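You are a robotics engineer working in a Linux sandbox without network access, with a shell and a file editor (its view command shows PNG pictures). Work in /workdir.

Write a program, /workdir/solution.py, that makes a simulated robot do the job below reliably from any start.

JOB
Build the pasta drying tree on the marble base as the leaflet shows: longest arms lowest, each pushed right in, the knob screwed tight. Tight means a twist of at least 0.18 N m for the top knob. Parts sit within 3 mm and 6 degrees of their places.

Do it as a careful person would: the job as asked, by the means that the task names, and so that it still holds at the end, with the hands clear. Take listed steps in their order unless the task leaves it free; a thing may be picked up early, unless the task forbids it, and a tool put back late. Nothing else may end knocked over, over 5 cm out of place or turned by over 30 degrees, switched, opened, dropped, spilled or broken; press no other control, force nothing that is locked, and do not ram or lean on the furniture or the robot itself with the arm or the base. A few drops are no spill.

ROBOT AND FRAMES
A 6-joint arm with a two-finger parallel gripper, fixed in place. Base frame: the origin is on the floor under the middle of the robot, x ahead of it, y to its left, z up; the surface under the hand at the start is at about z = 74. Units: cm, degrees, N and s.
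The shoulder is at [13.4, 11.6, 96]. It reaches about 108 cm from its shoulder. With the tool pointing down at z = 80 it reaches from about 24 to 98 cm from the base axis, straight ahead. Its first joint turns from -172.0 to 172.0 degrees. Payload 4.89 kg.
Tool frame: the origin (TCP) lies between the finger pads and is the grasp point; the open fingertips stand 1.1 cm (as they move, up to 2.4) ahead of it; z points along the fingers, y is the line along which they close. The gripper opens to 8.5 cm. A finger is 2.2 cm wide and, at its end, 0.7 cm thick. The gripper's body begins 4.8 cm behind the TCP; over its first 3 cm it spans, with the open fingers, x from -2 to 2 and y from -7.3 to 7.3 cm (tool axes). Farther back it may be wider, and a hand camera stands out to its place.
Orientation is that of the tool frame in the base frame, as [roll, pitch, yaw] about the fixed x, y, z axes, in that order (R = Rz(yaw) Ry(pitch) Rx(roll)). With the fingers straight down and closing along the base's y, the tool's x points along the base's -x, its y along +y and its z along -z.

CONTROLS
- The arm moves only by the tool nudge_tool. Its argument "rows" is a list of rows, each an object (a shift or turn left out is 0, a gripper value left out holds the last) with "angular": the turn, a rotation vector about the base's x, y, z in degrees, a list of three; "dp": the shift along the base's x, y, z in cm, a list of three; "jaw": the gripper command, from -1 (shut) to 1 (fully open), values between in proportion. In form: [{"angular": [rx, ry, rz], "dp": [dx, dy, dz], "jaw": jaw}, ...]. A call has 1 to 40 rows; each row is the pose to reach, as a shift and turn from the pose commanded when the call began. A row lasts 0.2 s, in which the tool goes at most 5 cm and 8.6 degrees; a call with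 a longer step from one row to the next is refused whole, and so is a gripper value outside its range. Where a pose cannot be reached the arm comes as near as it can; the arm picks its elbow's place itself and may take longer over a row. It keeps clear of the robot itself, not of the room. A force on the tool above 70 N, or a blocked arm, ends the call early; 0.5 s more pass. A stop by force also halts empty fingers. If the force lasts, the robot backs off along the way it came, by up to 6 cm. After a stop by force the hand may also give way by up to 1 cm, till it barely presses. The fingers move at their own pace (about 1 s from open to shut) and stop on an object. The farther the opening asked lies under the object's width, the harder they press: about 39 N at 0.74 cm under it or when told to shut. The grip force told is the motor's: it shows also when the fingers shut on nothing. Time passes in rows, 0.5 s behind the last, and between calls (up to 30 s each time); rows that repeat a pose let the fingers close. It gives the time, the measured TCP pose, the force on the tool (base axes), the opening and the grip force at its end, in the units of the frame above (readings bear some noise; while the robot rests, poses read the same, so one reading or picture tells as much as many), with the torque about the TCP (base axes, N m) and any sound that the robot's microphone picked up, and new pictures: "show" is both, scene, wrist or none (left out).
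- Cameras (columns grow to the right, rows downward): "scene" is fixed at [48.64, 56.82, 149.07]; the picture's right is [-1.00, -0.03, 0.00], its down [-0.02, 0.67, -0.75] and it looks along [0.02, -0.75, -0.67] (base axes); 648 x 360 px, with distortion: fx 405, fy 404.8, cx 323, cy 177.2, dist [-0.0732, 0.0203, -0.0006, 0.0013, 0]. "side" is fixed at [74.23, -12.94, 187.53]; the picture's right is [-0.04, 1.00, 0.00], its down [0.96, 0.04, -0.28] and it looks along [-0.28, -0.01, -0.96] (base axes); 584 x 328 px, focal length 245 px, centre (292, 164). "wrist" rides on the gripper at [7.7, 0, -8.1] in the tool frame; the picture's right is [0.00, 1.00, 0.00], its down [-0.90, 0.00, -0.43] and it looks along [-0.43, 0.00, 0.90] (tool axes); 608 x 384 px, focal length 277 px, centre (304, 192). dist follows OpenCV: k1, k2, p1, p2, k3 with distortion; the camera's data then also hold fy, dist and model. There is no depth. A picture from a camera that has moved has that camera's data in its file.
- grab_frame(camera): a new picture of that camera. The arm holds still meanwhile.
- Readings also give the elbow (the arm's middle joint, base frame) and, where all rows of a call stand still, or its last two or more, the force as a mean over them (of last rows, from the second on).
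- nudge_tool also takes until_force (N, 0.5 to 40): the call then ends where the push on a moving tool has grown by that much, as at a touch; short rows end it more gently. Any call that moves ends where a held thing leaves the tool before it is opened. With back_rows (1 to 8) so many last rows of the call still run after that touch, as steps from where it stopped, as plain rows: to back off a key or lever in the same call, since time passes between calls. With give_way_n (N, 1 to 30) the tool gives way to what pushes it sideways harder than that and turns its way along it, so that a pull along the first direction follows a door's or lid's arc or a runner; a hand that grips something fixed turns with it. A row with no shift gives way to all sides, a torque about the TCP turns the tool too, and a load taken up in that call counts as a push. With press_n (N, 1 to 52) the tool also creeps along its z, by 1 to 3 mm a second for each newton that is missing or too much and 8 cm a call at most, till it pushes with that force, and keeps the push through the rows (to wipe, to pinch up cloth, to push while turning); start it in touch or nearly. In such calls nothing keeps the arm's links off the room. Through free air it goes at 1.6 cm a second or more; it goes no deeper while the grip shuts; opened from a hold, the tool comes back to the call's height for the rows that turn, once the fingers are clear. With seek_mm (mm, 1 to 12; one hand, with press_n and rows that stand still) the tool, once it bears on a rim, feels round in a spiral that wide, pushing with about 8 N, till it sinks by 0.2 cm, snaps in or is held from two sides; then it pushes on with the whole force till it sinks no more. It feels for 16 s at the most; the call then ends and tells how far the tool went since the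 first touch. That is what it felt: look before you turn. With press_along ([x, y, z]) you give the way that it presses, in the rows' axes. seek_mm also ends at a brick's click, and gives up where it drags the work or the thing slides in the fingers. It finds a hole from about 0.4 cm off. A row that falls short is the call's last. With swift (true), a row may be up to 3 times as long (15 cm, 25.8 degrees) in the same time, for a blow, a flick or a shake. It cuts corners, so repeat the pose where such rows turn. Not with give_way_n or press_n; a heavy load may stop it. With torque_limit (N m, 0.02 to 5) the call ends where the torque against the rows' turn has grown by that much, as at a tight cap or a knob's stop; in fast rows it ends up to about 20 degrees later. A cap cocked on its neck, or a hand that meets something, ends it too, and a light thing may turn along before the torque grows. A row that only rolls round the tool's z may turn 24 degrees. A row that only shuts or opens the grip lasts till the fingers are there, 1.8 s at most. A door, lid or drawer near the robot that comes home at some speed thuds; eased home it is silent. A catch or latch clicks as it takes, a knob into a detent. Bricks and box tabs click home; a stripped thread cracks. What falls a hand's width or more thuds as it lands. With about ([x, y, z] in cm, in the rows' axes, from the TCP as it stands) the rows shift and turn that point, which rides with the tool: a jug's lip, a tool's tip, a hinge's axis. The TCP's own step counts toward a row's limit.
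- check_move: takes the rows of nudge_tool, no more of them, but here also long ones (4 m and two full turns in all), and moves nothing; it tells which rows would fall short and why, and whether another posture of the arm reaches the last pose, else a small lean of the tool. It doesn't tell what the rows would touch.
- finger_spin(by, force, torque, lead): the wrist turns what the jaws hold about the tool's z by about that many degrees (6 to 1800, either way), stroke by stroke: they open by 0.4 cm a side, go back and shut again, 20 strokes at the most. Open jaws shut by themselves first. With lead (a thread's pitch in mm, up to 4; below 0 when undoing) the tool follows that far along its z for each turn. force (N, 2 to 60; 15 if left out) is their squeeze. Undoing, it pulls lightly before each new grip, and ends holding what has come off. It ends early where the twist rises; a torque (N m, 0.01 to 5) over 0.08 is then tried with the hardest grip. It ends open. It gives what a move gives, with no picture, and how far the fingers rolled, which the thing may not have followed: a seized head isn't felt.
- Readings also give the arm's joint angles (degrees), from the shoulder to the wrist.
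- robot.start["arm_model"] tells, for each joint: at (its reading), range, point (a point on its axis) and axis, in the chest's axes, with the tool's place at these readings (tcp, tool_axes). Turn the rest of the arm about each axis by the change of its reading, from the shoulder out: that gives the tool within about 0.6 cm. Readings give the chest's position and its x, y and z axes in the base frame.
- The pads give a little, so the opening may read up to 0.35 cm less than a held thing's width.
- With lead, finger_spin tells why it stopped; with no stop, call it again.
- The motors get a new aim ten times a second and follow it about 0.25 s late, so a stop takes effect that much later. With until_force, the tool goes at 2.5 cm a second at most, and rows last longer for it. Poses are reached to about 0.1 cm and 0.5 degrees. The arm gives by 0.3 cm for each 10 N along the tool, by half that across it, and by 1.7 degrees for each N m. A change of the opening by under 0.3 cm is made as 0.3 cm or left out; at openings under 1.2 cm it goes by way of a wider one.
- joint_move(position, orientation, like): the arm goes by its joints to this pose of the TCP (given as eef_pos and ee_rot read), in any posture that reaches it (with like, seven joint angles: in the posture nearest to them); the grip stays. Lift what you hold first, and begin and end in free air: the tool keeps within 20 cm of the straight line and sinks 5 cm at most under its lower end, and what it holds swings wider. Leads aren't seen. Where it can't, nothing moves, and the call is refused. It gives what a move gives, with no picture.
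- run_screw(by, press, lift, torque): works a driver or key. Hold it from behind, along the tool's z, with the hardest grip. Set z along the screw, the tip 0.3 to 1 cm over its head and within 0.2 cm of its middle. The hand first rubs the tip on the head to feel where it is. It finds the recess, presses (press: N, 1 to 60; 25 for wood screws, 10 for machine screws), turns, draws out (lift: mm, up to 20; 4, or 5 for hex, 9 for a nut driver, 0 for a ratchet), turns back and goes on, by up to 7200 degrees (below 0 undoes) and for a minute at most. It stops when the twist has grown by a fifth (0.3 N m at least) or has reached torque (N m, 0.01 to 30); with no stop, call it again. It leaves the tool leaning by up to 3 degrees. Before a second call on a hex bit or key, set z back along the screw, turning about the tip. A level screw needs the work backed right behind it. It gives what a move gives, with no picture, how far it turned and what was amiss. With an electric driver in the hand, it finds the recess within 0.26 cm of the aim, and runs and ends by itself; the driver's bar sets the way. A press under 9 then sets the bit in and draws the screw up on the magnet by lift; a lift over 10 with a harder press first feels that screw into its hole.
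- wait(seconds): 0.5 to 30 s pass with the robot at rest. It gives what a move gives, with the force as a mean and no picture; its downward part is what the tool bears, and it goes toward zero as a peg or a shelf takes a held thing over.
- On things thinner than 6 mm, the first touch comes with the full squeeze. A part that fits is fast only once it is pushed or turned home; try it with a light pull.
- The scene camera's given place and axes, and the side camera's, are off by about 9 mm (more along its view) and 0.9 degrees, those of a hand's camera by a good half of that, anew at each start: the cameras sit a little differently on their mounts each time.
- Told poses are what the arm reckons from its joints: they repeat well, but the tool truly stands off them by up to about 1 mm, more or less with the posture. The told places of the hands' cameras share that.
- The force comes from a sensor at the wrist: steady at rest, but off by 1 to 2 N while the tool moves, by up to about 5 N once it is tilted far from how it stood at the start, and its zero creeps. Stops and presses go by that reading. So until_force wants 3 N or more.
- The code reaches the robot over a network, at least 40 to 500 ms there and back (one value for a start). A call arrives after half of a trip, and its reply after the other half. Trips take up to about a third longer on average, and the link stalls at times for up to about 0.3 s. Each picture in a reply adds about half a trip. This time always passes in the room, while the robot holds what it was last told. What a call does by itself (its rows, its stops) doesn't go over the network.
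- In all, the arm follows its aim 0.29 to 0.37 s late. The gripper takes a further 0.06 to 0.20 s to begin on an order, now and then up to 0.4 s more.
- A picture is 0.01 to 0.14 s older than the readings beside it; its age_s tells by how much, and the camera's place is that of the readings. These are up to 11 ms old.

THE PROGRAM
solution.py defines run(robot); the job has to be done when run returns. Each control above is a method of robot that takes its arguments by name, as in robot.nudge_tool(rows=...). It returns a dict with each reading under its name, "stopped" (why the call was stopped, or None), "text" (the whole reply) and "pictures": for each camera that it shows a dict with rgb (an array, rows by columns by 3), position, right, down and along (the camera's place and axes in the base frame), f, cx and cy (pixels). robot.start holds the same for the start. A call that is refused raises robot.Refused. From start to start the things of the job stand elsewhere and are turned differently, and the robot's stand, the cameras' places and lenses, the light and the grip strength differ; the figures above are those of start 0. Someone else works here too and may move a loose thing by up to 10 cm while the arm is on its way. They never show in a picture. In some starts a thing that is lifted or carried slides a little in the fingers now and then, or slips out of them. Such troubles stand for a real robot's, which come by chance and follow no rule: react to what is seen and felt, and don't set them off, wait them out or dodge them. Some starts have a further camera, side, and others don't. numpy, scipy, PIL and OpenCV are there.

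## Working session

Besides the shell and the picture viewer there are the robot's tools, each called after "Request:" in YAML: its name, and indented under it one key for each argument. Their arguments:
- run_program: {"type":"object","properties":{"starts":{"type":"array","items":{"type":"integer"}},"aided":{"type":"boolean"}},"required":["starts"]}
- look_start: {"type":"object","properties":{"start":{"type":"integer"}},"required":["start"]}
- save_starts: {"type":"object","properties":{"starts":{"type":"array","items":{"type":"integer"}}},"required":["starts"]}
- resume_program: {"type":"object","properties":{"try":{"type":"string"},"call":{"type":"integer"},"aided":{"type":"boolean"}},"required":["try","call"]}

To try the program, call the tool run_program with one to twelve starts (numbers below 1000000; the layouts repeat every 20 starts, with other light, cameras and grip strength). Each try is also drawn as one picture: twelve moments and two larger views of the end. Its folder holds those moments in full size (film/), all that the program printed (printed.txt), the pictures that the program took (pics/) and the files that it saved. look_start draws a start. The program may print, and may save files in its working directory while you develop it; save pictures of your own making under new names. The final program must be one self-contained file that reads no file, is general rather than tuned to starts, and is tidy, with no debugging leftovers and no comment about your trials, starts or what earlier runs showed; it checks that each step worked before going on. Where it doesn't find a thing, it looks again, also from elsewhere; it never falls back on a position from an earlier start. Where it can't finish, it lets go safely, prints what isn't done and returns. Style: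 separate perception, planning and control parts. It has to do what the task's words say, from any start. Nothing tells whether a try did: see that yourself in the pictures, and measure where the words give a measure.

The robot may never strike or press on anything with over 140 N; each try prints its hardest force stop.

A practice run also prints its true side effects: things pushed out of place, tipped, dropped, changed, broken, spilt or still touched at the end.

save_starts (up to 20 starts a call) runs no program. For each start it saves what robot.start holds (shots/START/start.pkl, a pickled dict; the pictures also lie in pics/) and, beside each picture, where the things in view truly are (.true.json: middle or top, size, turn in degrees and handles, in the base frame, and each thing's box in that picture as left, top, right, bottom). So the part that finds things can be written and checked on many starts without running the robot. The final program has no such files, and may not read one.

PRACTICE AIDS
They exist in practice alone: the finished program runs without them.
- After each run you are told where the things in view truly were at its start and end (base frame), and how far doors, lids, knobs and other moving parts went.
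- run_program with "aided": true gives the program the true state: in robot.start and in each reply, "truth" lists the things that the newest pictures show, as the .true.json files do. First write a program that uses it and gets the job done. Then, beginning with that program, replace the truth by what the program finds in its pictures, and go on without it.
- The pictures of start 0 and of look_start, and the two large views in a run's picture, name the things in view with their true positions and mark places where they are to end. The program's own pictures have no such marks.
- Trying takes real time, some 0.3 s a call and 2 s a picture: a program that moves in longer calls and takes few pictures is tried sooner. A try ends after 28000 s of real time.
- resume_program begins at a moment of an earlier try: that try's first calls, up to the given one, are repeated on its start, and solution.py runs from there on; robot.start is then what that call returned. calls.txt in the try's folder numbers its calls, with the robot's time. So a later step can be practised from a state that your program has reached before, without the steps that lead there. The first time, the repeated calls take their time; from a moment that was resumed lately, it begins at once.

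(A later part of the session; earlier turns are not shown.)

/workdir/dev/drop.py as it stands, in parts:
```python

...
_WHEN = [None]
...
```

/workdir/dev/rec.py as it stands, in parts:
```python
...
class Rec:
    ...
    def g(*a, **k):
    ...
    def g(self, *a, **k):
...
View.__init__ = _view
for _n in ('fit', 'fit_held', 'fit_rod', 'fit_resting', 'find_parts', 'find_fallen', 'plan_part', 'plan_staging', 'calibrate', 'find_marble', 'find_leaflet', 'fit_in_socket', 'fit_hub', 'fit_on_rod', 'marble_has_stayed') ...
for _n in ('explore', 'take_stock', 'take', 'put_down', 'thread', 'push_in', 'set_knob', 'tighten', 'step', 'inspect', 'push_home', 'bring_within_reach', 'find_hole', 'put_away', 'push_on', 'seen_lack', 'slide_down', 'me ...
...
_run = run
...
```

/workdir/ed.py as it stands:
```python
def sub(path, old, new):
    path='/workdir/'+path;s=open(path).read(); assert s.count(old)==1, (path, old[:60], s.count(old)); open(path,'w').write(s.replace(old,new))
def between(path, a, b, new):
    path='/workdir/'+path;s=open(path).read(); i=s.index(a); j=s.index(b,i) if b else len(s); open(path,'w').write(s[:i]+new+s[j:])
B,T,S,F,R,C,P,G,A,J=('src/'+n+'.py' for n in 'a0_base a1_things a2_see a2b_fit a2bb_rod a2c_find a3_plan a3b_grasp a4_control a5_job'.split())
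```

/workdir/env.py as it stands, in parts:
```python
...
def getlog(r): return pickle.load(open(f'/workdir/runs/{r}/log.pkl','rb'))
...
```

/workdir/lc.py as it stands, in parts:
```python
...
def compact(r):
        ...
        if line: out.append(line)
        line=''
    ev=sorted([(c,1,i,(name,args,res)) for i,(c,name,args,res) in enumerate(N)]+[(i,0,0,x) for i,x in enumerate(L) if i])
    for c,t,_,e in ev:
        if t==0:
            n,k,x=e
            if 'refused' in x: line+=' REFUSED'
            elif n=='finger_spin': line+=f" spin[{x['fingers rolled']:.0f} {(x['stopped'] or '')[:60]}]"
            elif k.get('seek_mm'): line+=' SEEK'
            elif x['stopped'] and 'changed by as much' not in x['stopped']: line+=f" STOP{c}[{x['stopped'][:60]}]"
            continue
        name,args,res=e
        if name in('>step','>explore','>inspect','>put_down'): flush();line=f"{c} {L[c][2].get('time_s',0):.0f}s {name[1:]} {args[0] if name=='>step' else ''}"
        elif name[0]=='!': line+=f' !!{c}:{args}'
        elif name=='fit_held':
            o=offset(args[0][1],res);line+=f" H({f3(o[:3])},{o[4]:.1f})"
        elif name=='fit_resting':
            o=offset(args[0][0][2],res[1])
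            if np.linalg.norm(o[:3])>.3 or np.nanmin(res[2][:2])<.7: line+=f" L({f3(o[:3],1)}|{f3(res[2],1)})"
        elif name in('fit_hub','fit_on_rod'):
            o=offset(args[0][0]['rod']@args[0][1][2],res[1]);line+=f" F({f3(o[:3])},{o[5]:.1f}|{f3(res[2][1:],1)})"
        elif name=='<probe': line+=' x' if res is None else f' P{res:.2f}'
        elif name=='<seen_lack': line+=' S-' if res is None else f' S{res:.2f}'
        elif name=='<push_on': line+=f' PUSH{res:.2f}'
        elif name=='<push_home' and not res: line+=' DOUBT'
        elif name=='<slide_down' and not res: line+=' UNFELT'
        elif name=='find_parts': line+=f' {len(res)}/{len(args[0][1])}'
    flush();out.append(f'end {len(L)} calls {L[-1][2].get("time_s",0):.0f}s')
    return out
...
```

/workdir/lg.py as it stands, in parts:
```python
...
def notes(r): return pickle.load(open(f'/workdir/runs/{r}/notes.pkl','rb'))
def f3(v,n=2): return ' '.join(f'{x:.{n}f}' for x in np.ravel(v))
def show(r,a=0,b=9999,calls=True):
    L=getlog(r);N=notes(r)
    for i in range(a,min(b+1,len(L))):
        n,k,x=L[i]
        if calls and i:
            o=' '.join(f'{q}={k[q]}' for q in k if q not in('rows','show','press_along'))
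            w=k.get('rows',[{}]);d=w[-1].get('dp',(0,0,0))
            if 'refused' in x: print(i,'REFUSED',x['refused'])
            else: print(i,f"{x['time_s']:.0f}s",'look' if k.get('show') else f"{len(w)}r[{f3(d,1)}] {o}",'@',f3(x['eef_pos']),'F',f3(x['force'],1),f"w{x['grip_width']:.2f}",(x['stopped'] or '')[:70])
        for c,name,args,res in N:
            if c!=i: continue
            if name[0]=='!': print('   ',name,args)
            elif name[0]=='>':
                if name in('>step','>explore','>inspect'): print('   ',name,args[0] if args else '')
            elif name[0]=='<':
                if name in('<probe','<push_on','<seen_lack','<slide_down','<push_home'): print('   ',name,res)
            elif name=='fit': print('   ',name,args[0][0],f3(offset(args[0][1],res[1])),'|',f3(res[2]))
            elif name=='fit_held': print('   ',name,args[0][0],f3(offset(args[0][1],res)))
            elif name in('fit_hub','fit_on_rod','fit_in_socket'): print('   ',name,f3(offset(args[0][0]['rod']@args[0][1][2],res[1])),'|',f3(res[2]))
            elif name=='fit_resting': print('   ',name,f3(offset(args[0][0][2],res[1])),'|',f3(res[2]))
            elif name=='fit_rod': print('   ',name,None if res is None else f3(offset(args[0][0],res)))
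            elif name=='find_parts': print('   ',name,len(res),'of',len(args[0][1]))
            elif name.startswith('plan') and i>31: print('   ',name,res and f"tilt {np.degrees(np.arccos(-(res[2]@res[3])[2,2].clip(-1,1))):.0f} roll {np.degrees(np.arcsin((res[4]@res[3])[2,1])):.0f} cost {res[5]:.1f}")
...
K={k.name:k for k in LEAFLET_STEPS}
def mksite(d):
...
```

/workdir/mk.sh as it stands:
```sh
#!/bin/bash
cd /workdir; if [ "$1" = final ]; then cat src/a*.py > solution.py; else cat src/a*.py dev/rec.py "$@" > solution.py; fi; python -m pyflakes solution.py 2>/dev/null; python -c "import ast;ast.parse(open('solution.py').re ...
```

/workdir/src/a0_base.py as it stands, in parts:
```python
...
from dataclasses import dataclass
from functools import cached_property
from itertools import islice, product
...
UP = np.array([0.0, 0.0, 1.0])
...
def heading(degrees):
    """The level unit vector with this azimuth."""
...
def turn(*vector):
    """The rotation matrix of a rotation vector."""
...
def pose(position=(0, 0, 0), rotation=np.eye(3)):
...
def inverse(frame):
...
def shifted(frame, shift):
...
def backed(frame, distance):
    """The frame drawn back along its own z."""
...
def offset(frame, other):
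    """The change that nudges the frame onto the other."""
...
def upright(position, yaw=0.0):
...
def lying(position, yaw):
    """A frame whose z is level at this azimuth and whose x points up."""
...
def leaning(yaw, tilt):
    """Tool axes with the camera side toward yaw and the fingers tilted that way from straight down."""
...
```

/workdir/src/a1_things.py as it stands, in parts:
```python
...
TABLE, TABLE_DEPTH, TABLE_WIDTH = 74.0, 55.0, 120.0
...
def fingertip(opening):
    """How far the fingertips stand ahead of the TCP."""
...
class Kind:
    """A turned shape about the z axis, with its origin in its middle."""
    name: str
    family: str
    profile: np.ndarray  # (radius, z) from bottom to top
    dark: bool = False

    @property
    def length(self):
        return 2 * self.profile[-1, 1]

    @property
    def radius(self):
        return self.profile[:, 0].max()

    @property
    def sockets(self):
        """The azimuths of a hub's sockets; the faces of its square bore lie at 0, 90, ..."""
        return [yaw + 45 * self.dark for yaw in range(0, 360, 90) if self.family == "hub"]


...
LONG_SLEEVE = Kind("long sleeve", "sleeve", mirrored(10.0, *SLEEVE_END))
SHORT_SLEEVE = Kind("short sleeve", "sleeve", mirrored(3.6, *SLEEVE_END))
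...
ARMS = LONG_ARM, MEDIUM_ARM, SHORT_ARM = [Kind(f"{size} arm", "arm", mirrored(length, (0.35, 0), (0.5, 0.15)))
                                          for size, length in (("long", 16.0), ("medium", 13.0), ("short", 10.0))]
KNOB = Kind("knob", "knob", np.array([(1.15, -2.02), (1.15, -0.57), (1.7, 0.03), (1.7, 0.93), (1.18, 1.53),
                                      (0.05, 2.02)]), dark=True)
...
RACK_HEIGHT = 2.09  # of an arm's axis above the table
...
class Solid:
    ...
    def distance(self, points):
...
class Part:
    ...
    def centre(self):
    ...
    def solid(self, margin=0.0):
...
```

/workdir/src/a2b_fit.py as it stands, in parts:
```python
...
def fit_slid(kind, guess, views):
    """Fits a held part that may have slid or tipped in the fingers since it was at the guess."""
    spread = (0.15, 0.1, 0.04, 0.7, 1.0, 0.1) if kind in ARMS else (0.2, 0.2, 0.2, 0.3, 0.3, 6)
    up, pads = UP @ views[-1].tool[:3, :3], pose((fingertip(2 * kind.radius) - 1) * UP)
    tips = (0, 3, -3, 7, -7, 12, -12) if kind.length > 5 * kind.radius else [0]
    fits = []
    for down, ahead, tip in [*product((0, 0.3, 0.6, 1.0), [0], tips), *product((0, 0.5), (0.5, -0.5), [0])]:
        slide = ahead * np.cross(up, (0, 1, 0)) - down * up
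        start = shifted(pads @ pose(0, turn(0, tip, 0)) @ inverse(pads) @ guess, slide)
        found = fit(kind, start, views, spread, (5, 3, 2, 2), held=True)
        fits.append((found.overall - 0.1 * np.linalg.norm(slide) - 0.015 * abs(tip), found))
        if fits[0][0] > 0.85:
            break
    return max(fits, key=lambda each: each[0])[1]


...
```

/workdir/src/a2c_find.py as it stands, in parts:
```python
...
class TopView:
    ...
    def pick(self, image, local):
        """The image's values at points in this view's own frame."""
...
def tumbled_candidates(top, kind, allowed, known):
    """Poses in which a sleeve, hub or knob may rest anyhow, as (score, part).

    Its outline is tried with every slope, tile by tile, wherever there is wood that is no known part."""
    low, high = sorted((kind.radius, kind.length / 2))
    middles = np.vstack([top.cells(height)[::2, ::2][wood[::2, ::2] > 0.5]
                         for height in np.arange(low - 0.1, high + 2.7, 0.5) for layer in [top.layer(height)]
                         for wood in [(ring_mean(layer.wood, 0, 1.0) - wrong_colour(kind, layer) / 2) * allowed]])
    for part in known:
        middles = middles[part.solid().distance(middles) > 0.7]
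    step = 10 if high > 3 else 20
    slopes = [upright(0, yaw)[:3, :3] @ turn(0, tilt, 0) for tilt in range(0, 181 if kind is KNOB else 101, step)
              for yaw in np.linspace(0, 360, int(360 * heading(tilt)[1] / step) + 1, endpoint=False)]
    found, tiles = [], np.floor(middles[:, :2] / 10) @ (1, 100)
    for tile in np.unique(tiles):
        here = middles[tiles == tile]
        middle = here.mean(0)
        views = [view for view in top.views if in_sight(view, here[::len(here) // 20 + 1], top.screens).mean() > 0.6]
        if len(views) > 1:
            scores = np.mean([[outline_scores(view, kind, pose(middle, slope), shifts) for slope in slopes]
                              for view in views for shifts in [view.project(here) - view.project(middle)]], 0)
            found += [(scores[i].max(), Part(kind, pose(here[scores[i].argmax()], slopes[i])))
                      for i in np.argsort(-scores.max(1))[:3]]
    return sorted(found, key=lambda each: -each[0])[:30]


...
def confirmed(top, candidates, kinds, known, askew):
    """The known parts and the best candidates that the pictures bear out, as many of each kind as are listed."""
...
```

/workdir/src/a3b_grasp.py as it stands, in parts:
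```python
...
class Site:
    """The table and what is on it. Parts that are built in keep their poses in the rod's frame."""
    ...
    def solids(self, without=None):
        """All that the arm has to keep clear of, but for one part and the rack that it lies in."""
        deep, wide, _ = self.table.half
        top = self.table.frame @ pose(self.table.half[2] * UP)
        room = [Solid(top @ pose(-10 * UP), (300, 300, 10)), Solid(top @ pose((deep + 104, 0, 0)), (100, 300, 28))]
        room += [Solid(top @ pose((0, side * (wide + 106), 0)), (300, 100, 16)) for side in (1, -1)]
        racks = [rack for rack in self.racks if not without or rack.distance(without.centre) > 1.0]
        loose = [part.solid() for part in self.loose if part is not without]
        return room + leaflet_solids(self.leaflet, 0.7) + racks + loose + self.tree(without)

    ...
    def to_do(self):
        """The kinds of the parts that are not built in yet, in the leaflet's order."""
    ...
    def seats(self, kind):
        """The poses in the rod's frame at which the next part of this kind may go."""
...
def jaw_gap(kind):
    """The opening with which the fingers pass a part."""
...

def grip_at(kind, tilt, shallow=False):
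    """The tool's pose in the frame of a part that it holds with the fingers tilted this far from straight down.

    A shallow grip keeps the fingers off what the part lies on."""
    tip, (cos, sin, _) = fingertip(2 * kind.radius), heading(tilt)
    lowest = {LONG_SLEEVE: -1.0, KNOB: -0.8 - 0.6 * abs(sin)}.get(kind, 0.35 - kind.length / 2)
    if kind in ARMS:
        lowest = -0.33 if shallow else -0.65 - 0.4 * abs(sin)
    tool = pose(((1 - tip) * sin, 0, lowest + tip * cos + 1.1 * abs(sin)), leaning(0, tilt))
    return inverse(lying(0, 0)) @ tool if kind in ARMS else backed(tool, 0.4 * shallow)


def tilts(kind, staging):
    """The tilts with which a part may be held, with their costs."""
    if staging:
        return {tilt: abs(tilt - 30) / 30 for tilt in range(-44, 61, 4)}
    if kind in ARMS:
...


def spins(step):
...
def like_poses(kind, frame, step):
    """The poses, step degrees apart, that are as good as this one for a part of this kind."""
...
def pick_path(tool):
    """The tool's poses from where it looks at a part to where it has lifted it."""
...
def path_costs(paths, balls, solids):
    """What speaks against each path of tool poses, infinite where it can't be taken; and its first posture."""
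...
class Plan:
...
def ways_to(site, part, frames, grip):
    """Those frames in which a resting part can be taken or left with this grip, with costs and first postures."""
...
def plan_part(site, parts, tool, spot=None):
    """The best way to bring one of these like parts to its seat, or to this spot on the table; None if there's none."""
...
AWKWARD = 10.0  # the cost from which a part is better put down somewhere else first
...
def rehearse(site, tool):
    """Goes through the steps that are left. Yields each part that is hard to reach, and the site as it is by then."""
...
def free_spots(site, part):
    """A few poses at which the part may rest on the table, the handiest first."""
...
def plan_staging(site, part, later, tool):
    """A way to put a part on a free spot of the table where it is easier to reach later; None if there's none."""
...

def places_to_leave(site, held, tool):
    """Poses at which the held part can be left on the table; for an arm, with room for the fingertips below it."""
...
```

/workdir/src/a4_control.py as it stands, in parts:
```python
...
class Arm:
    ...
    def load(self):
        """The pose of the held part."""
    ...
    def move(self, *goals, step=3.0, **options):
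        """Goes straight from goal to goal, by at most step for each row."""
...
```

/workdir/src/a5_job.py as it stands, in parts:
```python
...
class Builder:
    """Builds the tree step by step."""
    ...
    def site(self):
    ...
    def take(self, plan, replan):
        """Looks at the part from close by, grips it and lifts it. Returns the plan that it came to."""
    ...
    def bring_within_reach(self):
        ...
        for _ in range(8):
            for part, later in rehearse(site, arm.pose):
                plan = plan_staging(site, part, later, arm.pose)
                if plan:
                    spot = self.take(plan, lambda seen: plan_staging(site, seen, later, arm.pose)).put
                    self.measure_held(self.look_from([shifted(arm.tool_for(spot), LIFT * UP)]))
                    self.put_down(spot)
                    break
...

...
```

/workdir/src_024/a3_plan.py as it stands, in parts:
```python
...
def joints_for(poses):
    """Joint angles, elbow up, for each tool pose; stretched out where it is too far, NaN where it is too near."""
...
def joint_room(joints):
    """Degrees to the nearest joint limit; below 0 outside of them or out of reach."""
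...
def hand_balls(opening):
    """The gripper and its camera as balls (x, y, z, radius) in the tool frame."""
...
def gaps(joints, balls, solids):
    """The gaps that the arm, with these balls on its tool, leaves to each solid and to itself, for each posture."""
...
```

```bash
cd /workdir && sleep 45; tail -7 /tmp/o2; python - <<'EOF'
from ed import *
between(C,'        for height, slope in product((0.5','    return confirmed(top, candidates, kinds, known, True)','''        for height in (0.5, 1.3, RACK_HEIGHT, 2.9):
            candidates += [(score, Part(kind, part.pose @ pose(0, turn(0, slope, 0))))
                           for score, part in lying_candidates(top, kind, height, allowed) for slope in (0, 14, -14)]
''')
EOF
cat > t29.py <<'EOF'
from t13 import *
import itertools
for r in sys.argv[1:]:
    L=getlog(r);N=notes(r);res=[x for x in N if x[1]=='>take_stock'][-1][3];s=mksite(res['site']);tool=res['pose']
    s.loose=[Part(K[n],p) for n,p in pickle.load(open(f'runs/{r}/found.pkl','rb'))]
    normal=[p for p in s.loose if not p.has_fallen];fallen=[p for p in s.loose if p.has_fallen]
    for p in fallen:
        # the site as it is at this part's turn, with only this part fallen
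        z=Site(s.table,s.leaflet,s.rod);z.racks=s.racks;z.built=list(s.built);z.loose=normal+[p]
        for k in s.to_do():
            if k is p.kind: break
            z.built.append(Part(k,z.seats(k)[0]))
            q=[o for o in z.loose if o.kind is k and o is not p]
            if q: z.loose.remove(q[0])
        t=time.time();a=plan_part(z,[p],tool);b=None
        if not a or a.cost>AWKWARD: b=plan_staging(z,p,z,tool)
        print(r[-3:],p.kind.name,f3(p.centre,0),'slope %.2f'%p.pose[2,2],'built',len(z.built),'direct',a and '%.1f'%a.cost,'staged',b and '%.1f'%b.cost,'%.0fs'%(time.time()-t),flush=True)
EOF
(python t29.py 025_start300 025_start301 025_start303 025_start304 > /tmp/o1 2>&1 &  python t29.py 025_start306 025_start308 025_start311 025_start313 > /tmp/o2 2>&1; wait); cat /tmp/o1 /tmp/o2
```

```text
   found knob 70.3 -43.4 75.6 axis -0.93 0.16 0.34 99.0 nan 0.95 nan
== 025_start313 16 14 missing [] 192s
   found short arm 46.0 -49.7 74.5 axis -0.55 0.84 -0.00 28.6 1.00 1.00 nan
   found short sleeve 58.6 -57.9 75.3 axis -0.17 0.99 -0.01 0.1 nan 0.99 nan
   found short sleeve 46.2 -68.5 75.4 axis 1.00 -0.08 -0.02 0.1 nan 0.97 nan
   found long sleeve 50.3 -46.4 77.6 axis 0.37 -0.93 0.03 0.1 nan 0.99 1.00
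   found knob 40.1 -50.4 75.6 axis 0.53 -0.80 0.28 99.0 nan 0.94 nan
300 short arm 66 -5 75 slope -0.00 built 14 direct 6.2 staged None 0s
300 medium arm 51 -9 75 slope 0.00 built 8 direct 3.8 staged None 0s
300 knob 41 -25 76 slope 0.27 built 18 direct None staged None 1s
301 short arm 57 -39 75 slope -0.00 built 14 direct None staged None 1s
301 pale hub 90 -16 77 slope 0.00 built 13 direct 1.2 staged None 0s
301 short sleeve 49 -48 75 slope -0.02 built 6 direct 4.2 staged None 0s
301 knob 53 -50 76 slope 0.34 built 18 direct None staged 2.5 1s
301 short sleeve 59 -36 78 slope 1.00 built 6 direct 3.7 staged None 0s
303 short arm 64 -45 75 slope 0.00 built 14 direct None staged None 3s
303 short sleeve 67 -55 75 slope -0.03 built 6 direct None staged None 3s
303 long sleeve 51 -57 81 slope 1.00 built 0 direct 1.6 staged None 0s
303 medium arm 67 -41 75 slope 0.00 built 8 direct 4.9 staged None 0s
303 knob 41 -82 76 slope 0.18 built 18 direct None staged None 1s
303 short sleeve 31 -59 77 slope 0.61 built 6 direct 5.2 staged None 0s
304 medium arm 66 -1 76 slope 0.24 built 8 direct None staged None 3s
304 short sleeve 43 -30 78 slope 1.00 built 6 direct 3.8 staged None 0s
306 long arm 39 -61 75 slope -0.00 built 2 direct None staged None 1s
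306 short arm 39 -53 75 slope 0.18 built 14 direct 2.7 staged None 0s
306 long sleeve 40 -49 77 slope 0.31 built 0 direct None staged 6.0 1s
306 medium arm 71 -34 76 slope 0.28 built 8 direct None staged None 2s
306 knob 43 -55 76 slope -0.20 built 18 direct None staged None 0s
308 long arm 71 -18 75 slope -0.00 built 5 direct 5.5 staged None 0s
308 short arm 24 -58 76 slope 0.30 built 14 direct 0.9 staged None 0s
308 knob 56 -47 76 slope 0.27 built 18 direct None staged None 1s
311 long arm 73 -23 75 slope -0.00 built 2 direct None staged None 1s
311 medium arm 70 -28 77 slope -0.00 built 8 direct None staged None 2s
311 short sleeve 76 -34 75 slope 0.00 built 6 direct None staged None 3s
311 knob 70 -43 76 slope 0.34 built 18 direct None staged None 1s
313 short arm 46 -50 74 slope -0.00 built 14 direct None staged None 3s
313 short sleeve 59 -58 75 slope -0.01 built 6 direct None staged None 3s
313 short sleeve 46 -69 75 slope -0.02 built 6 direct 12.5 staged 11.4 2s
313 long sleeve 50 -46 78 slope 0.03 built 0 direct 3.2 staged None 0s
313 knob 40 -50 76 slope 0.28 built 18 direct None staged None 1s
```

```bash
cd /workdir && cat > t30.py <<'EOF'
from t13 import *
def cases(r):
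    N=notes(r);res=[x for x in N if x[1]=='>take_stock'][-1][3];s=mksite(res['site']);tool=res['pose']
    s.loose=[Part(K[n],p) for n,p in pickle.load(open(f'runs/{r}/found.pkl','rb'))]
    normal=[p for p in s.loose if not p.has_fallen];fallen=[p for p in s.loose if p.has_fallen]
    for p in fallen:
        z=Site(s.table,s.leaflet,s.rod);z.racks=s.racks;z.built=list(s.built);z.loose=normal+[p]
        for k in s.to_do():
            if k is p.kind: break
            z.built.append(Part(k,z.seats(k)[0]))
            q=[o for o in z.loose if o.kind is k and o is not p]
            if q: z.loose.remove(q[0])
        yield z,p,tool
def names(z,p):
    racks=[r for r in z.racks if r.distance(p.centre)>1]
    return ['table','back','side','side','leaf','leaf','leaf']+['rack']*len(racks)+[o.kind.name for o in z.loose if o is not p]+['marble','rod']+['B '+o.kind.name for o in z.built]+['stand','self','self']
RUNS=['025_start%d'%i for i in (300,301,303,304,306,308,311,313)]
if __name__=='__main__':
  for r in RUNS:
    for z,p,tool in cases(r):
        if plan_part(z,[p],tool): continue
        best=[];nm=names(z,p)
        for tilt in range(-88,89,4):
            grip=grip_at(p.kind,tilt,True)
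            fr=[f for f in like_poses(p.kind,p.pose,3) if abs((f@grip)[2,1])<.1 and (f@grip)[2,2]<-.3]
            for f in fr:
                Jt=joints_for(pick_path(f@grip));g=gaps(Jt,hand_balls(jaw_gap(p.kind)),z.solids(p)).min(1);room=joint_room(Jt).min()
                best.append((min(g.min(),room),tilt,nm[g.argmin()] if g.min()<room else 'joint'))
        ok=sorted({t for g,t,n in best if g>.1});b=max(best)
        print(r[-3:],p.kind.name,f3(p.centre,0),'r %.0f'%np.hypot(*(p.centre-z.rod[:3,3])[:2]),'best %.2f'%b[0],b[1:],'ok tilts',ok[:1],ok[-1:],len(ok),flush=True)
EOF
python t30.py
```

```text
300 knob 41 -25 76 r 16 best -1.86 (-68, 'B long arm') ok tilts [] [] 0
301 short arm 57 -39 75 r 10 best -1.66 (0, 'B medium arm') ok tilts [] [] 0
301 knob 53 -50 76 r 22 best 1.16 (-68, 'table') ok tilts [-88] [88] 35
303 short arm 64 -45 75 r 11 best -0.12 (60, 'B medium arm') ok tilts [] [] 0
303 short sleeve 67 -55 75 r 11 best -1.95 (-84, 'B long arm') ok tilts [] [] 0
303 knob 41 -82 76 r 33 best -1.76 (60, 'leaf') ok tilts [] [] 0
304 medium arm 66 -1 76 r 30 best -0.24 (44, 'medium arm') ok tilts [] [] 0
306 long arm 39 -61 75 r 18 best -0.41 (-36, 'rack') ok tilts [] [] 0
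306 long sleeve 40 -49 77 r 10 best 1.18 (-56, 'marble') ok tilts [-88] [88] 18
306 medium arm 71 -34 76 r 24 best 0.23 (80, 'short arm') ok tilts [76] [80] 2
306 knob 43 -55 76 r 11 best -0.42 (-48, 'B medium arm') ok tilts [] [] 0
308 knob 56 -47 76 r 13 best -2.24 (84, 'B short arm') ok tilts [] [] 0
311 long arm 73 -23 75 r 10 best -0.88 (0, 'rack') ok tilts [] [] 0
311 medium arm 70 -28 77 r 5 best -2.68 (0, 'B long arm') ok tilts [] [] 0
311 short sleeve 76 -34 75 r 11 best -0.95 (68, 'marble') ok tilts [] [] 0
311 knob 70 -43 76 r 14 best -1.36 (-8, 'leaf') ok tilts [] [] 0
313 short arm 46 -50 74 r 10 best -1.10 (60, 'table') ok tilts [] [] 0
313 short sleeve 59 -58 75 r 10 best -2.02 (88, 'B long arm') ok tilts [] [] 0
313 knob 40 -50 76 r 16 best -0.60 (68, 'rack') ok tilts [] [] 0
```

```bash
cd /workdir && cat > t31.py <<'EOF'
from t30 import *
for r in RUNS:
    for z,p,tool in cases(r):
        if plan_part(z,[p],tool): continue
        k=p.kind;nm=names(z,p);ax=p.pose[:3,2];slender=k.length>5*k.radius
        best=[]
        for yaw in range(0,360,10):
            y=heading(yaw+90);c=abs(y@ax)
            if slender and c>.55: continue
            width=2*k.radius*np.sqrt(1-c*c)+(2.2 if slender else k.length)*c
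            width=min(width,2*np.hypot(k.radius,k.length/2))
            gap=width+1.0;tip=fingertip(gap)
            offs=np.arange(-k.length/2+1,k.length/2-.9,(k.length-2)/6) if slender else [0]
            tools=[]
            for tilt in range(-40,81,10):
                for o in offs:
                    R=leaning(yaw,tilt);cs,sn,_=heading(tilt);low=.33 if k in ARMS else .7
                    pt=p.centre+o*ax;t=pt-(tip-1)*R[:,2];t[2]=pt[2]-low+tip*cs+1.1*abs(sn)
                    tools.append((pose(t,R),tilt,o))
            paths=np.array([[backed(t,7),backed(t,3.5),backed(t,1.5),t,shifted(t,1.0*UP)] for t,_,_ in tools])
            Jt=joints_for(paths.reshape(-1,4,4));g=gaps(Jt,hand_balls(gap),z.solids(p)).reshape(-1,len(tools),5).min(2);room=joint_room(Jt).reshape(-1,5).min(1)
            best+=[(min(g[:,i].min(),room[i]),yaw,tools[i][1],round(tools[i][2],1),round(c,2),nm[g[:,i].argmin()]) for i in range(len(tools))]
        b=max(best)
        print(r[-3:],p.kind.name,f3(p.centre,0),'r %.0f'%np.hypot(*(p.centre-z.rod[:3,3])[:2]),'best %.2f'%b[0],*b[1:],'n',sum(x[0]>.1 for x in best),flush=True)
EOF
python t31.py
```

```text
300 knob 41 -25 76 r 16 best 3.00 330 10 0 0.18 table n 52
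301 short arm 57 -39 75 r 10 best 0.12 10 50 -2.7 0.48 table n 4
301 knob 53 -50 76 r 22 best 0.79 280 20 0 0.94 table n 234
303 short arm 64 -45 75 r 11 best 0.15 290 40 4.0 0.27 table n 73
303 short sleeve 67 -55 75 r 11 best -1.09 280 60 0 1.0 marble n 0
303 knob 41 -82 76 r 33 best 0.16 320 50 0 0.97 leaf n 1
304 medium arm 66 -1 76 r 30 best 1.02 160 20 5.5 0.51 medium arm n 487
306 long arm 39 -61 75 r 18 best 0.12 150 -20 -7.0 0.44 table n 363
306 long sleeve 40 -49 77 r 10 best 1.51 30 50 -1.3 0.12 marble n 580
306 medium arm 71 -34 76 r 24 best 1.29 310 10 5.5 0.47 short arm n 510
306 knob 43 -55 76 r 11 best 0.94 70 60 0 0.8 table n 22
308 knob 56 -47 76 r 13 best 0.69 340 -30 0 0.93 leaf n 2
311 long arm 73 -23 75 r 10 best 0.13 140 -20 7.0 0.18 table n 29
311 medium arm 70 -28 77 r 5 best -1.16 340 60 -5.5 0.27 B long sleeve n 0
311 short sleeve 76 -34 75 r 11 best -0.11 310 -20 0 0.93 marble n 0
311 knob 70 -43 76 r 14 best -1.30 190 30 0 0.32 B short arm n 0
313 short arm 46 -50 74 r 10 best 0.11 100 -40 4.0 0.39 table n 6
313 short sleeve 59 -58 75 r 10 best -1.38 0 60 0 0.99 B long arm n 0
313 knob 40 -50 76 r 16 best 0.83 20 40 0 0.93 table n 43
```

```bash
cd /workdir && python - <<'EOF'
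from ed import *
between(G,'def grip_at(','def tilts(','''def pinch(kind, tilt, lowest):
    """The tool's pose with its pads on the z axis, tilted this far from straight down, and reaching this low."""
    tip, (cos, sin, _) = fingertip(2 * kind.radius), heading(tilt)
    return pose(((1 - tip) * sin, 0, lowest + tip * cos + 1.1 * abs(sin)), leaning(0, tilt))


def grip_at(kind, tilt, shallow=False):
    """The tool's pose in the frame of a part that it holds. A shallow grip keeps it off what the part lies on."""
    slant = abs(heading(tilt)[1])
    if kind in ARMS:
        return inverse(lying(0, 0)) @ pinch(kind, tilt, -0.33 if shallow else -0.65 - 0.4 * slant)
    lowest = {LONG_SLEEVE: -1.0, KNOB: -0.8 - 0.6 * slant}.get(kind, 0.35 - kind.length / 2)
    return backed(pinch(kind, tilt, lowest), 0.4 * shallow)


''')
sub(G,'''        racks = [rack for rack in self.racks if not without or rack.distance(without.centre) > 1.0]
''','''        raised = without and without.centre[2] > TABLE + without.kind.radius + 0.2
        racks = [rack for rack in self.racks if not raised or rack.distance(without.centre) > 1.0]
''')
sub(G,'''def places_to_leave(''','''def plan_rescue(site, part):
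    """A way to take a fallen part with any grip that there is room for, and to leave it as it is on a free spot."""
    kind, axis = part.kind, part.pose[:3, 2]
    alongs = np.linspace(-1, 1, 7) * (kind.length / 2 - 1.2) if kind.slender else [0]
    choices = [(upright(part.centre + along * axis, yaw) @ pinch(kind, tilt, -0.33 if kind in ARMS else -0.7),
                abs(tilt - 20) / 30 + abs(along) / 5 + 2 * skew * np.sqrt(1 - skew ** 2) + skew)
               for yaw, tilt, along in product(range(0, 360, 5), range(-40, 71, 10), alongs)
               for skew in [abs(heading(yaw + 90) @ axis)] if skew < 0.35 or skew > 0.9 and kind in (SHORT_SLEEVE, KNOB)]
    tools, costs = zip(*choices)
    costs = path_costs([pick_path(tool) for tool in tools], hand_balls(jaw_gap(kind)), site.solids(part))[0] + costs
    if not np.isfinite(costs).any():
        return None
    grip = inverse(part.pose) @ tools[costs.argmin()]
    height = TABLE + 0.2 + kind.radius * np.hypot(*axis[:2]) + kind.length / 2 * abs(axis[2])
    for spot in free_spots(site, part):
        frames = [pose((*spot[:2, 3], height)) @ each @ pose(0, part.pose[:3, :3]) for each in spins(10)]
        frames, put_costs, _ = ways_to(site, part, frames, grip)
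        if np.isfinite(put_costs).any():
            return Plan(part, part.pose, grip, frames[put_costs.argmin()], costs.min())
    return None


def moves_ahead(site, tool):
    """Yields the parts that are better moved before their turn, each with the function that plans its move."""
    for part, later in rehearse(site, tool):
        yield part, partial(plan_staging, site, later=later, tool=tool)
        if not plan_part(later, [part], tool):
            for each in sorted(site.loose, key=lambda each: np.linalg.norm(each.centre - part.centre)):
                if each.has_fallen and each.solid().distance(part.centre) < 6:
                    yield each, partial(plan_rescue, site)


def places_to_leave(''')
sub(B,'from functools import cached_property','from functools import cached_property, partial')
sub(T,'''    @property
    def sockets(self):''','''    @property
    def slender(self):
        return self.length > 5 * self.radius

    @property
    def sockets(self):''')
sub(F,"if kind.length > 5 * kind.radius else [0]","if kind.slender else [0]")
sub(C,"step = 10 if high > 3 else 20","step = 10 if kind.slender else 20")
sub(J,'''            for part, later in rehearse(site, arm.pose):
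                plan = plan_staging(site, part, later, arm.pose)
                if plan:
                    spot = self.take(plan, lambda seen: plan_staging(site, seen, later, arm.pose)).put
''','''            for part, planner in moves_ahead(site, arm.pose):
                plan = planner(part)
                if plan:
                    spot = self.take(plan, planner).put
''')
sub('dev/rec.py',"'plan_staging', ","'plan_staging', 'plan_rescue', ")
EOF
./mk.sh; cat > t32.py <<'EOF'
from t30 import *
for r in RUNS:
    for z,p,tool in cases(r):
        if plan_part(z,[p],tool) or plan_staging(z,p,z,tool): continue
        t=time.time();a=plan_rescue(z,p);T=a and a.pick@a.grip
        print(r[-3:],p.kind.name,f3(p.centre,0),a and ('%.1f'%a.cost,'tilt %.0f'%np.degrees(np.arccos(-T[2,2])),'skew %.2f'%abs(a.grip[2,1]),'along %.1f'%a.grip[2,3],f3(a.put[:3,3],0)),'%.0fs'%(time.time()-t),flush=True)
EOF
python t32.py
```

```text
300 knob 41 -25 76 ('3.2', 'tilt 50', 'skew 0.95', 'along 0.6', '19 -59 76') 0s
301 short arm 57 -39 75 None 1s
303 short arm 64 -45 75 ('4.6', 'tilt 50', 'skew 0.01', 'along 4.9', '83 -9 75') 1s
303 short sleeve 67 -55 75 None 0s
303 knob 41 -82 76 ('7.1', 'tilt 50', 'skew 0.96', 'along 0.5', '19 -80 76') 0s
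304 medium arm 66 -1 76 ('2.4', 'tilt 20', 'skew 0.03', 'along 6.3', '76 -11 76') 1s
306 long arm 39 -61 75 ('3.5', 'tilt 20', 'skew 0.01', 'along -5.0', '89 -41 75') 1s
306 medium arm 71 -34 76 ('1.7', 'tilt 20', 'skew 0.01', 'along -2.4', '85 -42 77') 1s
306 knob 43 -55 76 None 0s
308 knob 56 -47 76 None 0s
311 long arm 73 -23 75 ('6.7', 'tilt 20', 'skew 0.25', 'along 6.3', '97 -5 75') 1s
311 medium arm 70 -28 77 None 1s
311 short sleeve 76 -34 75 ('11.3', 'tilt 20', 'skew 0.96', 'along -0.1', '92 6 76') 0s
311 knob 70 -43 76 None 0s
313 short arm 46 -50 74 ('9.5', 'tilt 50', 'skew 0.31', 'along 4.8', '29 -72 75') 1s
313 short sleeve 59 -58 75 None 0s
313 knob 40 -50 76 ('2.9', 'tilt 40', 'skew 0.95', 'along 0.4', '25 -77 76') 0s
```

```bash
cd /workdir && cat > dev/d2.py <<'EOF'

_RNG = [None]; _LEFT = [4]; _take = Builder.take; _close = Builder.close_on; _IN = [None]
def _take2(self, plan, replan):
    rng = _RNG[0]; _IN[0] = None
    if _LEFT[0] and rng.random() < (.17 if plan.part.kind in ARMS else .3):
        _LEFT[0] -= 1; _IN[0] = 'lift' if rng.random() < .5 else 'carry'
    try: r = _take(self, plan, replan)
    finally: mode, _IN[0] = _IN[0], None
    if mode == 'carry': _WHEN[0] = rng.random() * .8
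    return r
def _close2(self, part, tool):
    _close(self, part, tool)
    if _IN[0] == 'lift': _IN[0] = None; _WHEN[0] = .7
Builder.take = _take2; Builder.close_on = _close2; Builder.PATIENCE = 5
def experiment(robot):
    _RNG[0] = np.random.default_rng(int(1000 * abs(sum(robot.start['pictures']['scene']['position']))))
    _run(robot)
EOF
python - <<'EOF'
s=open('/workdir/lc.py').read()
s=s.replace("elif name=='<probe': line+=' x' if res is None else f' P{res:.2f}'","elif name in('<probe','<find_hole'): line+=' x' if res is None else f' P{res:.2f}'\n        elif name=='plan_rescue': line+=' RESCUE' if res else ' norescue'")
s=s.replace("elif name=='find_parts'","elif name in('find_parts','find_fallen')").replace("o=offset(args[0][1],res);line+=f\" H({f3(o[:3])},{o[4]:.1f})\"","o=offset(args[0][1],res) if res is not None else np.full(6,9.);line+=f\" H({f3(o[:3])},{o[4]:.1f})\"")
s=s.replace("            elif k.get('seek_mm')","            elif k.get('until_force')==3: line+='.'\n            elif k.get('seek_mm')")
open('/workdir/lc.py','w').write(s)
s=open('/workdir/lg.py').read()
s=s.replace("name in('<probe',","name in('<find_hole','<probe',").replace("f3(offset(args[0][1],res)))\n            elif name in('fit_hub'","res is not None and f3(offset(args[0][1],res)))\n            elif name in('fit_hub'")
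open('/workdir/lg.py','w').write(s)
EOF
./mk.sh dev/drop.py dev/d2.py
```

```text
(no output)
```

Request:
run_program:
  starts: [320,322,325,327,329,334]
  aided: true

```text
start 320: the program ran to its end; ended at 1649 s after 673 calls; force stops 0; side effects: none; picture: runs/026_start320/film.png
truly, at the start (base frame, cm): marble base middle [57.3, -23.8, 88.0], turned -136.0 degrees; long sleeve middle [15.4, -61.5, 79.0], turned -179.0 degrees; pale hub middle [75.7, -11.9, 75.2], turned 151.0 degrees; long arm middle [77.2, 9.7, 76.1], turned -60.0 degrees; long arm middle [28.3, -35.0, 76.1], turned -18.0 degrees; long arm middle [66.1, 3.3, 76.1], turned -60.0 degrees; long arm middle [26.3, -41.1, 76.1], turned -18.0 degrees; short sleeve middle [23.6, -58.0, 75.8], turned 81.0 degrees; dark hub middle [51.0, -9.3, 75.2], turned -33.0 degrees; medium arm middle [71.6, 6.5, 76.1], turned -60.0 degrees; medium arm middle [24.3, -47.1, 76.1], turned -18.0 degrees; medium arm middle [29.4, -32.0, 76.1], turned -18.0 degrees; medium arm middle [68.9, 4.9, 76.1], turned -60.0 degrees; short sleeve middle [62.0, -40.6, 75.8], turned 151.0 degrees; pale hub middle [94.3, -18.7, 75.2], turned -37.0 degrees; short arm middle [63.3, 1.7, 76.1], turned -60.0 degrees
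truly, at the end (base frame, cm): marble base middle [57.3, -23.7, 88.0], turned -137.0 degrees; long sleeve middle [57.3, -23.7, 81.4], turned -121.0 degrees; pale hub middle [57.3, -23.7, 99.6], turned 88.0 degrees; long arm middle [66.1, -24.0, 87.3], turned -1.0 degrees; long arm middle [48.5, -23.7, 87.3], turned 0.0 degrees; long arm middle [57.6, -14.9, 87.3], turned -92.0 degrees; long arm middle [56.9, -32.6, 87.3], turned -93.0 degrees; short sleeve middle [57.3, -23.8, 96.6], turned 19.0 degrees; dark hub middle [57.3, -23.8, 93.6], turned -47.0 degrees; medium arm middle [52.0, -28.8, 93.4], turned -137.0 degrees; medium arm middle [52.3, -18.4, 93.4], turned 133.0 degrees; medium arm middle [62.6, -18.7, 93.4], turned 44.0 degrees; medium arm middle [62.3, -29.1, 93.4], turned -46.0 degrees; short sleeve middle [57.3, -23.8, 90.6], turned 88.0 degrees; pale hub middle [57.3, -23.8, 87.6], turned 178.0 degrees; short arm middle [57.5, -17.9, 99.4], turned -92.0 degrees
DROP long arm call 118 at [ 31. -35.  84.]
Setback: injected.
Setback: no long arm was found within reach.
Setback: no long arm was found within reach.
Setback: the long arm could not be picked up.
DROP short sleeve call 362 at [ 45. -52. 101.]
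Setback: the short sleeve does not sit where it belongs.
Setback: the short sleeve could not be picked up.
DROP pale hub call 522 at [ 76. -11.  81.]
DROP short arm call 550 at [63.  2. 89.]
Setback: injected.
The tree is built and its knob is tight.

start 322: the program ran to its end; ended at 1973 s after 724 calls; force stops 0; side effects: none; picture: runs/026_start322/film.png
truly, at the start (base frame, cm): marble base middle [71.6, -30.3, 88.0], turned -135.0 degrees; long sleeve middle [46.4, -40.3, 79.0], turned -40.0 degrees; pale hub middle [108.6, -26.9, 75.2], turned 55.0 degrees; long arm middle [94.3, -7.5, 76.1], turned -56.0 degrees; long arm middle [36.7, -49.6, 76.1], turned -47.0 degrees; long arm middle [83.7, -14.7, 76.1], turned -56.0 degrees; long arm middle [32.0, -53.9, 76.1], turned -47.0 degrees; short sleeve middle [54.3, -37.6, 75.8], turned 22.0 degrees; dark hub middle [95.9, -33.4, 75.2], turned 108.0 degrees; medium arm middle [89.0, -11.1, 76.1], turned -56.0 degrees; medium arm middle [27.3, -58.3, 76.1], turned -47.0 degrees; medium arm middle [39.1, -47.4, 76.1], turned -47.0 degrees; medium arm middle [86.4, -12.9, 76.1], turned -56.0 degrees; short sleeve middle [40.4, -36.6, 75.8], turned -27.0 degrees; pale hub middle [97.8, 7.4, 75.2], turned 127.0 degrees; short arm middle [81.1, -16.5, 76.1], turned -56.0 degrees
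truly, at the end (base frame, cm): marble base middle [71.6, -30.3, 88.0], turned -135.0 degrees; long sleeve middle [71.6, -30.2, 81.4], turned -19.0 degrees; pale hub middle [71.6, -30.3, 99.6], turned 90.0 degrees; long arm middle [80.4, -30.4, 87.4], turned 179.0 degrees; long arm middle [62.8, -30.3, 87.3], turned -180.0 degrees; long arm middle [71.5, -21.4, 87.3], turned -89.0 degrees; long arm middle [71.7, -39.1, 87.3], turned 91.0 degrees; short sleeve middle [71.6, -30.3, 90.6], turned 45.0 degrees; dark hub middle [71.6, -30.3, 93.6], turned 135.0 degrees; medium arm middle [76.8, -35.4, 93.4], turned 135.0 degrees; medium arm middle [66.4, -25.2, 93.4], turned 136.0 degrees; medium arm middle [66.4, -35.4, 93.4], turned -135.0 degrees; medium arm middle [76.9, -25.2, 93.4], turned -137.0 degrees; short sleeve middle [71.6, -30.3, 96.6], turned -105.0 degrees; pale hub middle [71.6, -30.3, 87.6], turned 90.0 degrees; short arm middle [77.4, -30.2, 99.4], turned -179.0 degrees
DROP pale hub call 39 at [108. -26.  81.]
DROP long arm call 115 at [ 84. -14.  90.]
Setback: injected.
DROP long arm call 175 at [ 37. -50.  83.]
Setback: no long arm was found within reach.
Setback: no long arm was found within reach.
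Setback: no long arm was found within reach.
Setback: no medium arm was found within reach.
Setback: the pale hub is not where it was.
DROP short arm call 552 at [ 58. -31. 100.]
Setback: injected.
Setback: the short arm has swung round in the fingers.
The tree is built and its knob is tight.

start 325: the program ran to its end; ended at 1646 s after 627 calls; force stops 0; side effects: none; picture: runs/026_start325/film.png
truly, at the start (base frame, cm): marble base middle [61.9, -34.3, 88.0], turned -146.0 degrees; long sleeve middle [41.3, -70.0, 79.0], turned 74.0 degrees; pale hub middle [71.7, -19.4, 75.2], turned 22.0 degrees; long arm middle [102.5, -8.4, 76.1], turned -73.0 degrees; long arm middle [42.3, -46.8, 76.1], turned -43.0 degrees; long arm middle [90.2, -12.1, 76.1], turned -73.0 degrees; long arm middle [37.9, -51.6, 76.1], turned -43.0 degrees; short sleeve middle [52.8, -59.9, 75.8], turned 114.0 degrees; dark hub middle [89.7, -29.4, 75.2], turned 165.0 degrees; medium arm middle [96.3, -10.2, 76.1], turned -73.0 degrees; medium arm middle [33.6, -56.3, 76.1], turned -43.0 degrees; medium arm middle [44.4, -44.5, 76.1], turned -43.0 degrees; medium arm middle [93.3, -11.1, 76.1], turned -73.0 degrees; short sleeve middle [70.6, -47.5, 75.8], turned -137.0 degrees; pale hub middle [109.5, 0.0, 75.2], turned 62.0 degrees; short arm middle [87.1, -13.0, 76.1], turned -73.0 degrees
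truly, at the end (base frame, cm): marble base middle [61.9, -34.3, 88.0], turned -146.0 degrees; long sleeve middle [61.9, -34.3, 81.4], turned 112.0 degrees; pale hub middle [61.9, -34.3, 99.6], turned 169.0 degrees; long arm middle [60.2, -42.9, 87.3], turned 79.0 degrees; long arm middle [53.3, -32.5, 87.3], turned 168.0 degrees; long arm middle [63.6, -25.6, 87.3], turned -101.0 degrees; long arm middle [70.6, -35.9, 87.3], turned 169.0 degrees; short sleeve middle [61.9, -34.3, 90.6], turned 133.0 degrees; dark hub middle [61.9, -34.3, 93.6], turned 124.0 degrees; medium arm middle [66.0, -40.4, 93.3], turned 124.0 degrees; medium arm middle [55.8, -38.3, 93.3], turned -146.0 degrees; medium arm middle [68.0, -30.2, 93.3], turned 34.0 degrees; medium arm middle [57.8, -28.2, 93.3], turned -56.0 degrees; short sleeve middle [61.9, -34.3, 96.6], turned 138.0 degrees; pale hub middle [61.9, -34.3, 87.6], turned 169.0 degrees; short arm middle [87.0, -13.0, 76.1], turned -73.0 degrees
DROP long sleeve call 85 at [ 40. -69.  85.]
DROP long arm call 191 at [ 64. -53.  89.]
Setback: injected.
DROP long arm call 265 at [ 42. -68.  81.]
DROP pale hub call 419 at [ 72. -19.  81.]
Setback: the short arm is not where it was.
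Setback: no short arm was found within reach.
Setback: no short arm was found within reach.
Setback: no short arm was found within reach.
Setback: no short arm was found within reach.
Not done: a short arm is not built in; a knob is not built in; the knob is not tight.

start 327: the program ran to its end; ended at 1260 s after 464 calls; force stops 0; side effects: none; picture: runs/026_start327/film.png
truly, at the start (base frame, cm): marble base middle [49.7, -38.0, 88.0], turned 33.0 degrees; long sleeve middle [30.1, -75.1, 79.0], turned 71.0 degrees; pale hub middle [68.7, -23.8, 75.2], turned -95.0 degrees; long arm middle [83.3, -3.0, 76.1], turned -37.0 degrees; long arm middle [32.7, -48.2, 76.1], turned -40.0 degrees; long arm middle [75.5, -13.2, 76.1], turned -37.0 degrees; long arm middle [28.6, -53.2, 76.1], turned -40.0 degrees; short sleeve middle [35.9, -65.6, 75.8], turned -156.0 degrees; dark hub middle [68.4, -50.0, 75.2], turned 41.0 degrees; medium arm middle [79.4, -8.1, 76.1], turned -37.0 degrees; medium arm middle [24.5, -58.1, 76.1], turned -40.0 degrees; medium arm middle [34.7, -45.8, 76.1], turned -40.0 degrees; medium arm middle [77.5, -10.7, 76.1], turned -37.0 degrees; short sleeve middle [17.4, -63.5, 75.8], turned 151.0 degrees; pale hub middle [82.3, -43.1, 75.2], turned 46.0 degrees; short arm middle [73.6, -15.8, 76.1], turned -37.0 degrees
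truly, at the end (base frame, cm): marble base middle [49.7, -38.0, 88.0], turned 33.0 degrees; long sleeve middle [49.6, -38.1, 81.4], turned 138.0 degrees; pale hub middle [49.7, -38.1, 99.6], turned -102.0 degrees; long arm middle [51.6, -29.4, 87.3], turned -103.0 degrees; long arm middle [58.3, -39.9, 87.3], turned -12.0 degrees; long arm middle [41.1, -36.2, 87.3], turned 168.0 degrees; long arm middle [47.9, -46.7, 87.3], turned -102.0 degrees; short sleeve middle [49.7, -38.1, 90.6], turned -160.0 degrees; dark hub middle [49.6, -38.0, 93.6], turned 124.0 degrees; medium arm middle [45.6, -31.9, 93.4], turned -57.0 degrees; medium arm middle [43.6, -42.2, 93.4], turned -145.0 degrees; medium arm middle [53.7, -44.1, 93.4], turned -57.0 degrees; medium arm middle [55.7, -33.9, 93.4], turned 34.0 degrees; short sleeve middle [49.6, -38.0, 96.6], turned -125.0 degrees; pale hub middle [49.7, -38.0, 87.6], turned 168.0 degrees; short arm middle [51.0, -32.4, 99.4], turned 77.0 degrees
DROP long arm call 99 at [83. -3. 83.]
DROP short sleeve call 281 at [ 28. -58.  90.]
Setback: the short sleeve does not sit where it belongs.
DROP pale hub call 345 at [ 69. -24.  81.]
The tree is built and its knob is tight.

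start 329: the program ran to its end; ended at 1419 s after 564 calls; force stops 0; side effects: none; picture: runs/026_start329/film.png
truly, at the start (base frame, cm): marble base middle [59.6, -39.4, 88.0], turned 124.0 degrees; long sleeve middle [12.8, -71.3, 79.0], turned -53.0 degrees; pale hub middle [44.6, -31.3, 75.2], turned -152.0 degrees; long arm middle [80.6, -4.2, 76.1], turned -46.0 degrees; long arm middle [31.5, -54.9, 76.1], turned -49.0 degrees; long arm middle [71.4, -13.1, 76.1], turned -46.0 degrees; long arm middle [26.7, -59.1, 76.1], turned -49.0 degrees; short sleeve middle [44.4, -55.7, 75.8], turned 175.0 degrees; dark hub middle [79.6, -23.5, 75.2], turned -123.0 degrees; medium arm middle [76.0, -8.6, 76.1], turned -46.0 degrees; medium arm middle [21.9, -63.3, 76.1], turned -49.0 degrees; medium arm middle [34.0, -52.8, 76.1], turned -49.0 degrees; medium arm middle [73.7, -10.9, 76.1], turned -46.0 degrees; short sleeve middle [36.6, -38.1, 75.8], turned -66.0 degrees; pale hub middle [73.6, -30.9, 75.2], turned -75.0 degrees; short arm middle [69.1, -15.3, 76.1], turned -46.0 degrees
truly, at the end (base frame, cm): marble base middle [59.5, -39.4, 88.0], turned 124.0 degrees; long sleeve middle [59.5, -39.4, 81.4], turned -89.0 degrees; pale hub middle [59.5, -39.4, 99.6], turned 168.0 degrees; long arm middle [57.7, -48.0, 87.3], turned -102.0 degrees; long arm middle [61.3, -30.8, 87.3], turned 79.0 degrees; long arm middle [50.9, -37.7, 87.3], turned 169.0 degrees; long arm middle [68.2, -41.1, 87.3], turned -11.0 degrees; short sleeve middle [59.5, -39.4, 90.6], turned 154.0 degrees; dark hub middle [59.6, -39.4, 93.6], turned -57.0 degrees; medium arm middle [55.4, -33.4, 93.4], turned -55.0 degrees; medium arm middle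 [63.5, -45.6, 93.4], turned -58.0 degrees; medium arm middle [65.7, -35.4, 93.4], turned 33.0 degrees; medium arm middle [53.5, -43.4, 93.4], turned -147.0 degrees; short sleeve middle [59.5, -39.4, 96.6], turned -103.0 degrees; pale hub middle [59.5, -39.4, 87.6], turned -101.0 degrees; short arm middle [60.6, -33.6, 99.4], turned -100.0 degrees
DROP long sleeve call 53 at [ 54. -27. 100.]
Setback: the long sleeve does not sit where it belongs.
DROP dark hub call 251 at [ 73. -34.  93.]
Setback: the dark hub does not sit where it belongs.
DROP dark hub call 291 at [  7. -67.  81.]
DROP short arm call 449 at [ 68. -15.  83.]
Setback: the short arm is not where it was.
The tree is built and its knob is tight.

start 334: the program ran to its end; ended at 1469 s after 558 calls; force stops 0; side effects: none; picture: runs/026_start334/film.png
truly, at the start (base frame, cm): marble base middle [60.6, -26.7, 88.0], turned -17.0 degrees; long sleeve middle [57.6, -50.2, 79.0], turned 46.0 degrees; pale hub middle [88.7, 4.1, 75.2], turned -114.0 degrees; long arm middle [86.1, -6.0, 76.1], turned -45.0 degrees; long arm middle [41.2, -36.8, 76.1], turned -45.0 degrees; long arm middle [77.1, -15.0, 76.1], turned -45.0 degrees; long arm middle [36.6, -41.3, 76.1], turned -45.0 degrees; short sleeve middle [35.6, -69.3, 75.8], turned 155.0 degrees; dark hub middle [86.3, -33.5, 75.2], turned 30.0 degrees; medium arm middle [81.6, -10.5, 76.1], turned -45.0 degrees; medium arm middle [32.1, -45.8, 76.1], turned -45.0 degrees; medium arm middle [43.4, -34.6, 76.1], turned -45.0 degrees; medium arm middle [79.3, -12.8, 76.1], turned -45.0 degrees; short sleeve middle [48.9, -54.9, 75.8], turned -178.0 degrees; pale hub middle [105.5, -20.6, 75.2], turned -105.0 degrees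; short arm middle [74.8, -17.3, 76.1], turned -45.0 degrees
truly, at the end (base frame, cm): marble base middle [60.6, -26.7, 88.0], turned -17.0 degrees; long sleeve middle [60.6, -26.7, 81.4], turned 64.0 degrees; pale hub middle [60.6, -26.7, 99.6], turned -152.0 degrees; long arm middle [68.3, -22.4, 87.3], turned -151.0 degrees; long arm middle [52.8, -30.8, 87.3], turned -152.0 degrees; long arm middle [56.4, -18.9, 87.3], turned -61.0 degrees; long arm middle [64.8, -34.4, 87.3], turned -61.0 degrees; short sleeve middle [60.6, -26.7, 90.6], turned -97.0 degrees; dark hub middle [60.6, -26.7, 93.6], turned 73.0 degrees; medium arm middle [67.6, -28.9, 93.4], turned -17.0 degrees; medium arm middle [58.4, -33.7, 93.4], turned -107.0 degrees; medium arm middle [53.5, -24.7, 93.4], turned -16.0 degrees; medium arm middle [62.7, -19.7, 93.4], turned -106.0 degrees; short sleeve middle [60.6, -26.7, 96.6], turned -137.0 degrees; pale hub middle [60.6, -26.7, 87.6], turned 28.0 degrees; short arm middle [63.4, -31.8, 99.4], turned -61.0 degrees
DROP pale hub call 86 at [105. -20.  81.]
Setback: the pale hub is not where it was.
DROP long arm call 136 at [ 68. -13.  86.]
Setback: injected.
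DROP long arm call 214 at [ 42. -38.  82.]
DROP pale hub call 387 at [88.  5. 81.]
The tree is built and its knob is tight.
```

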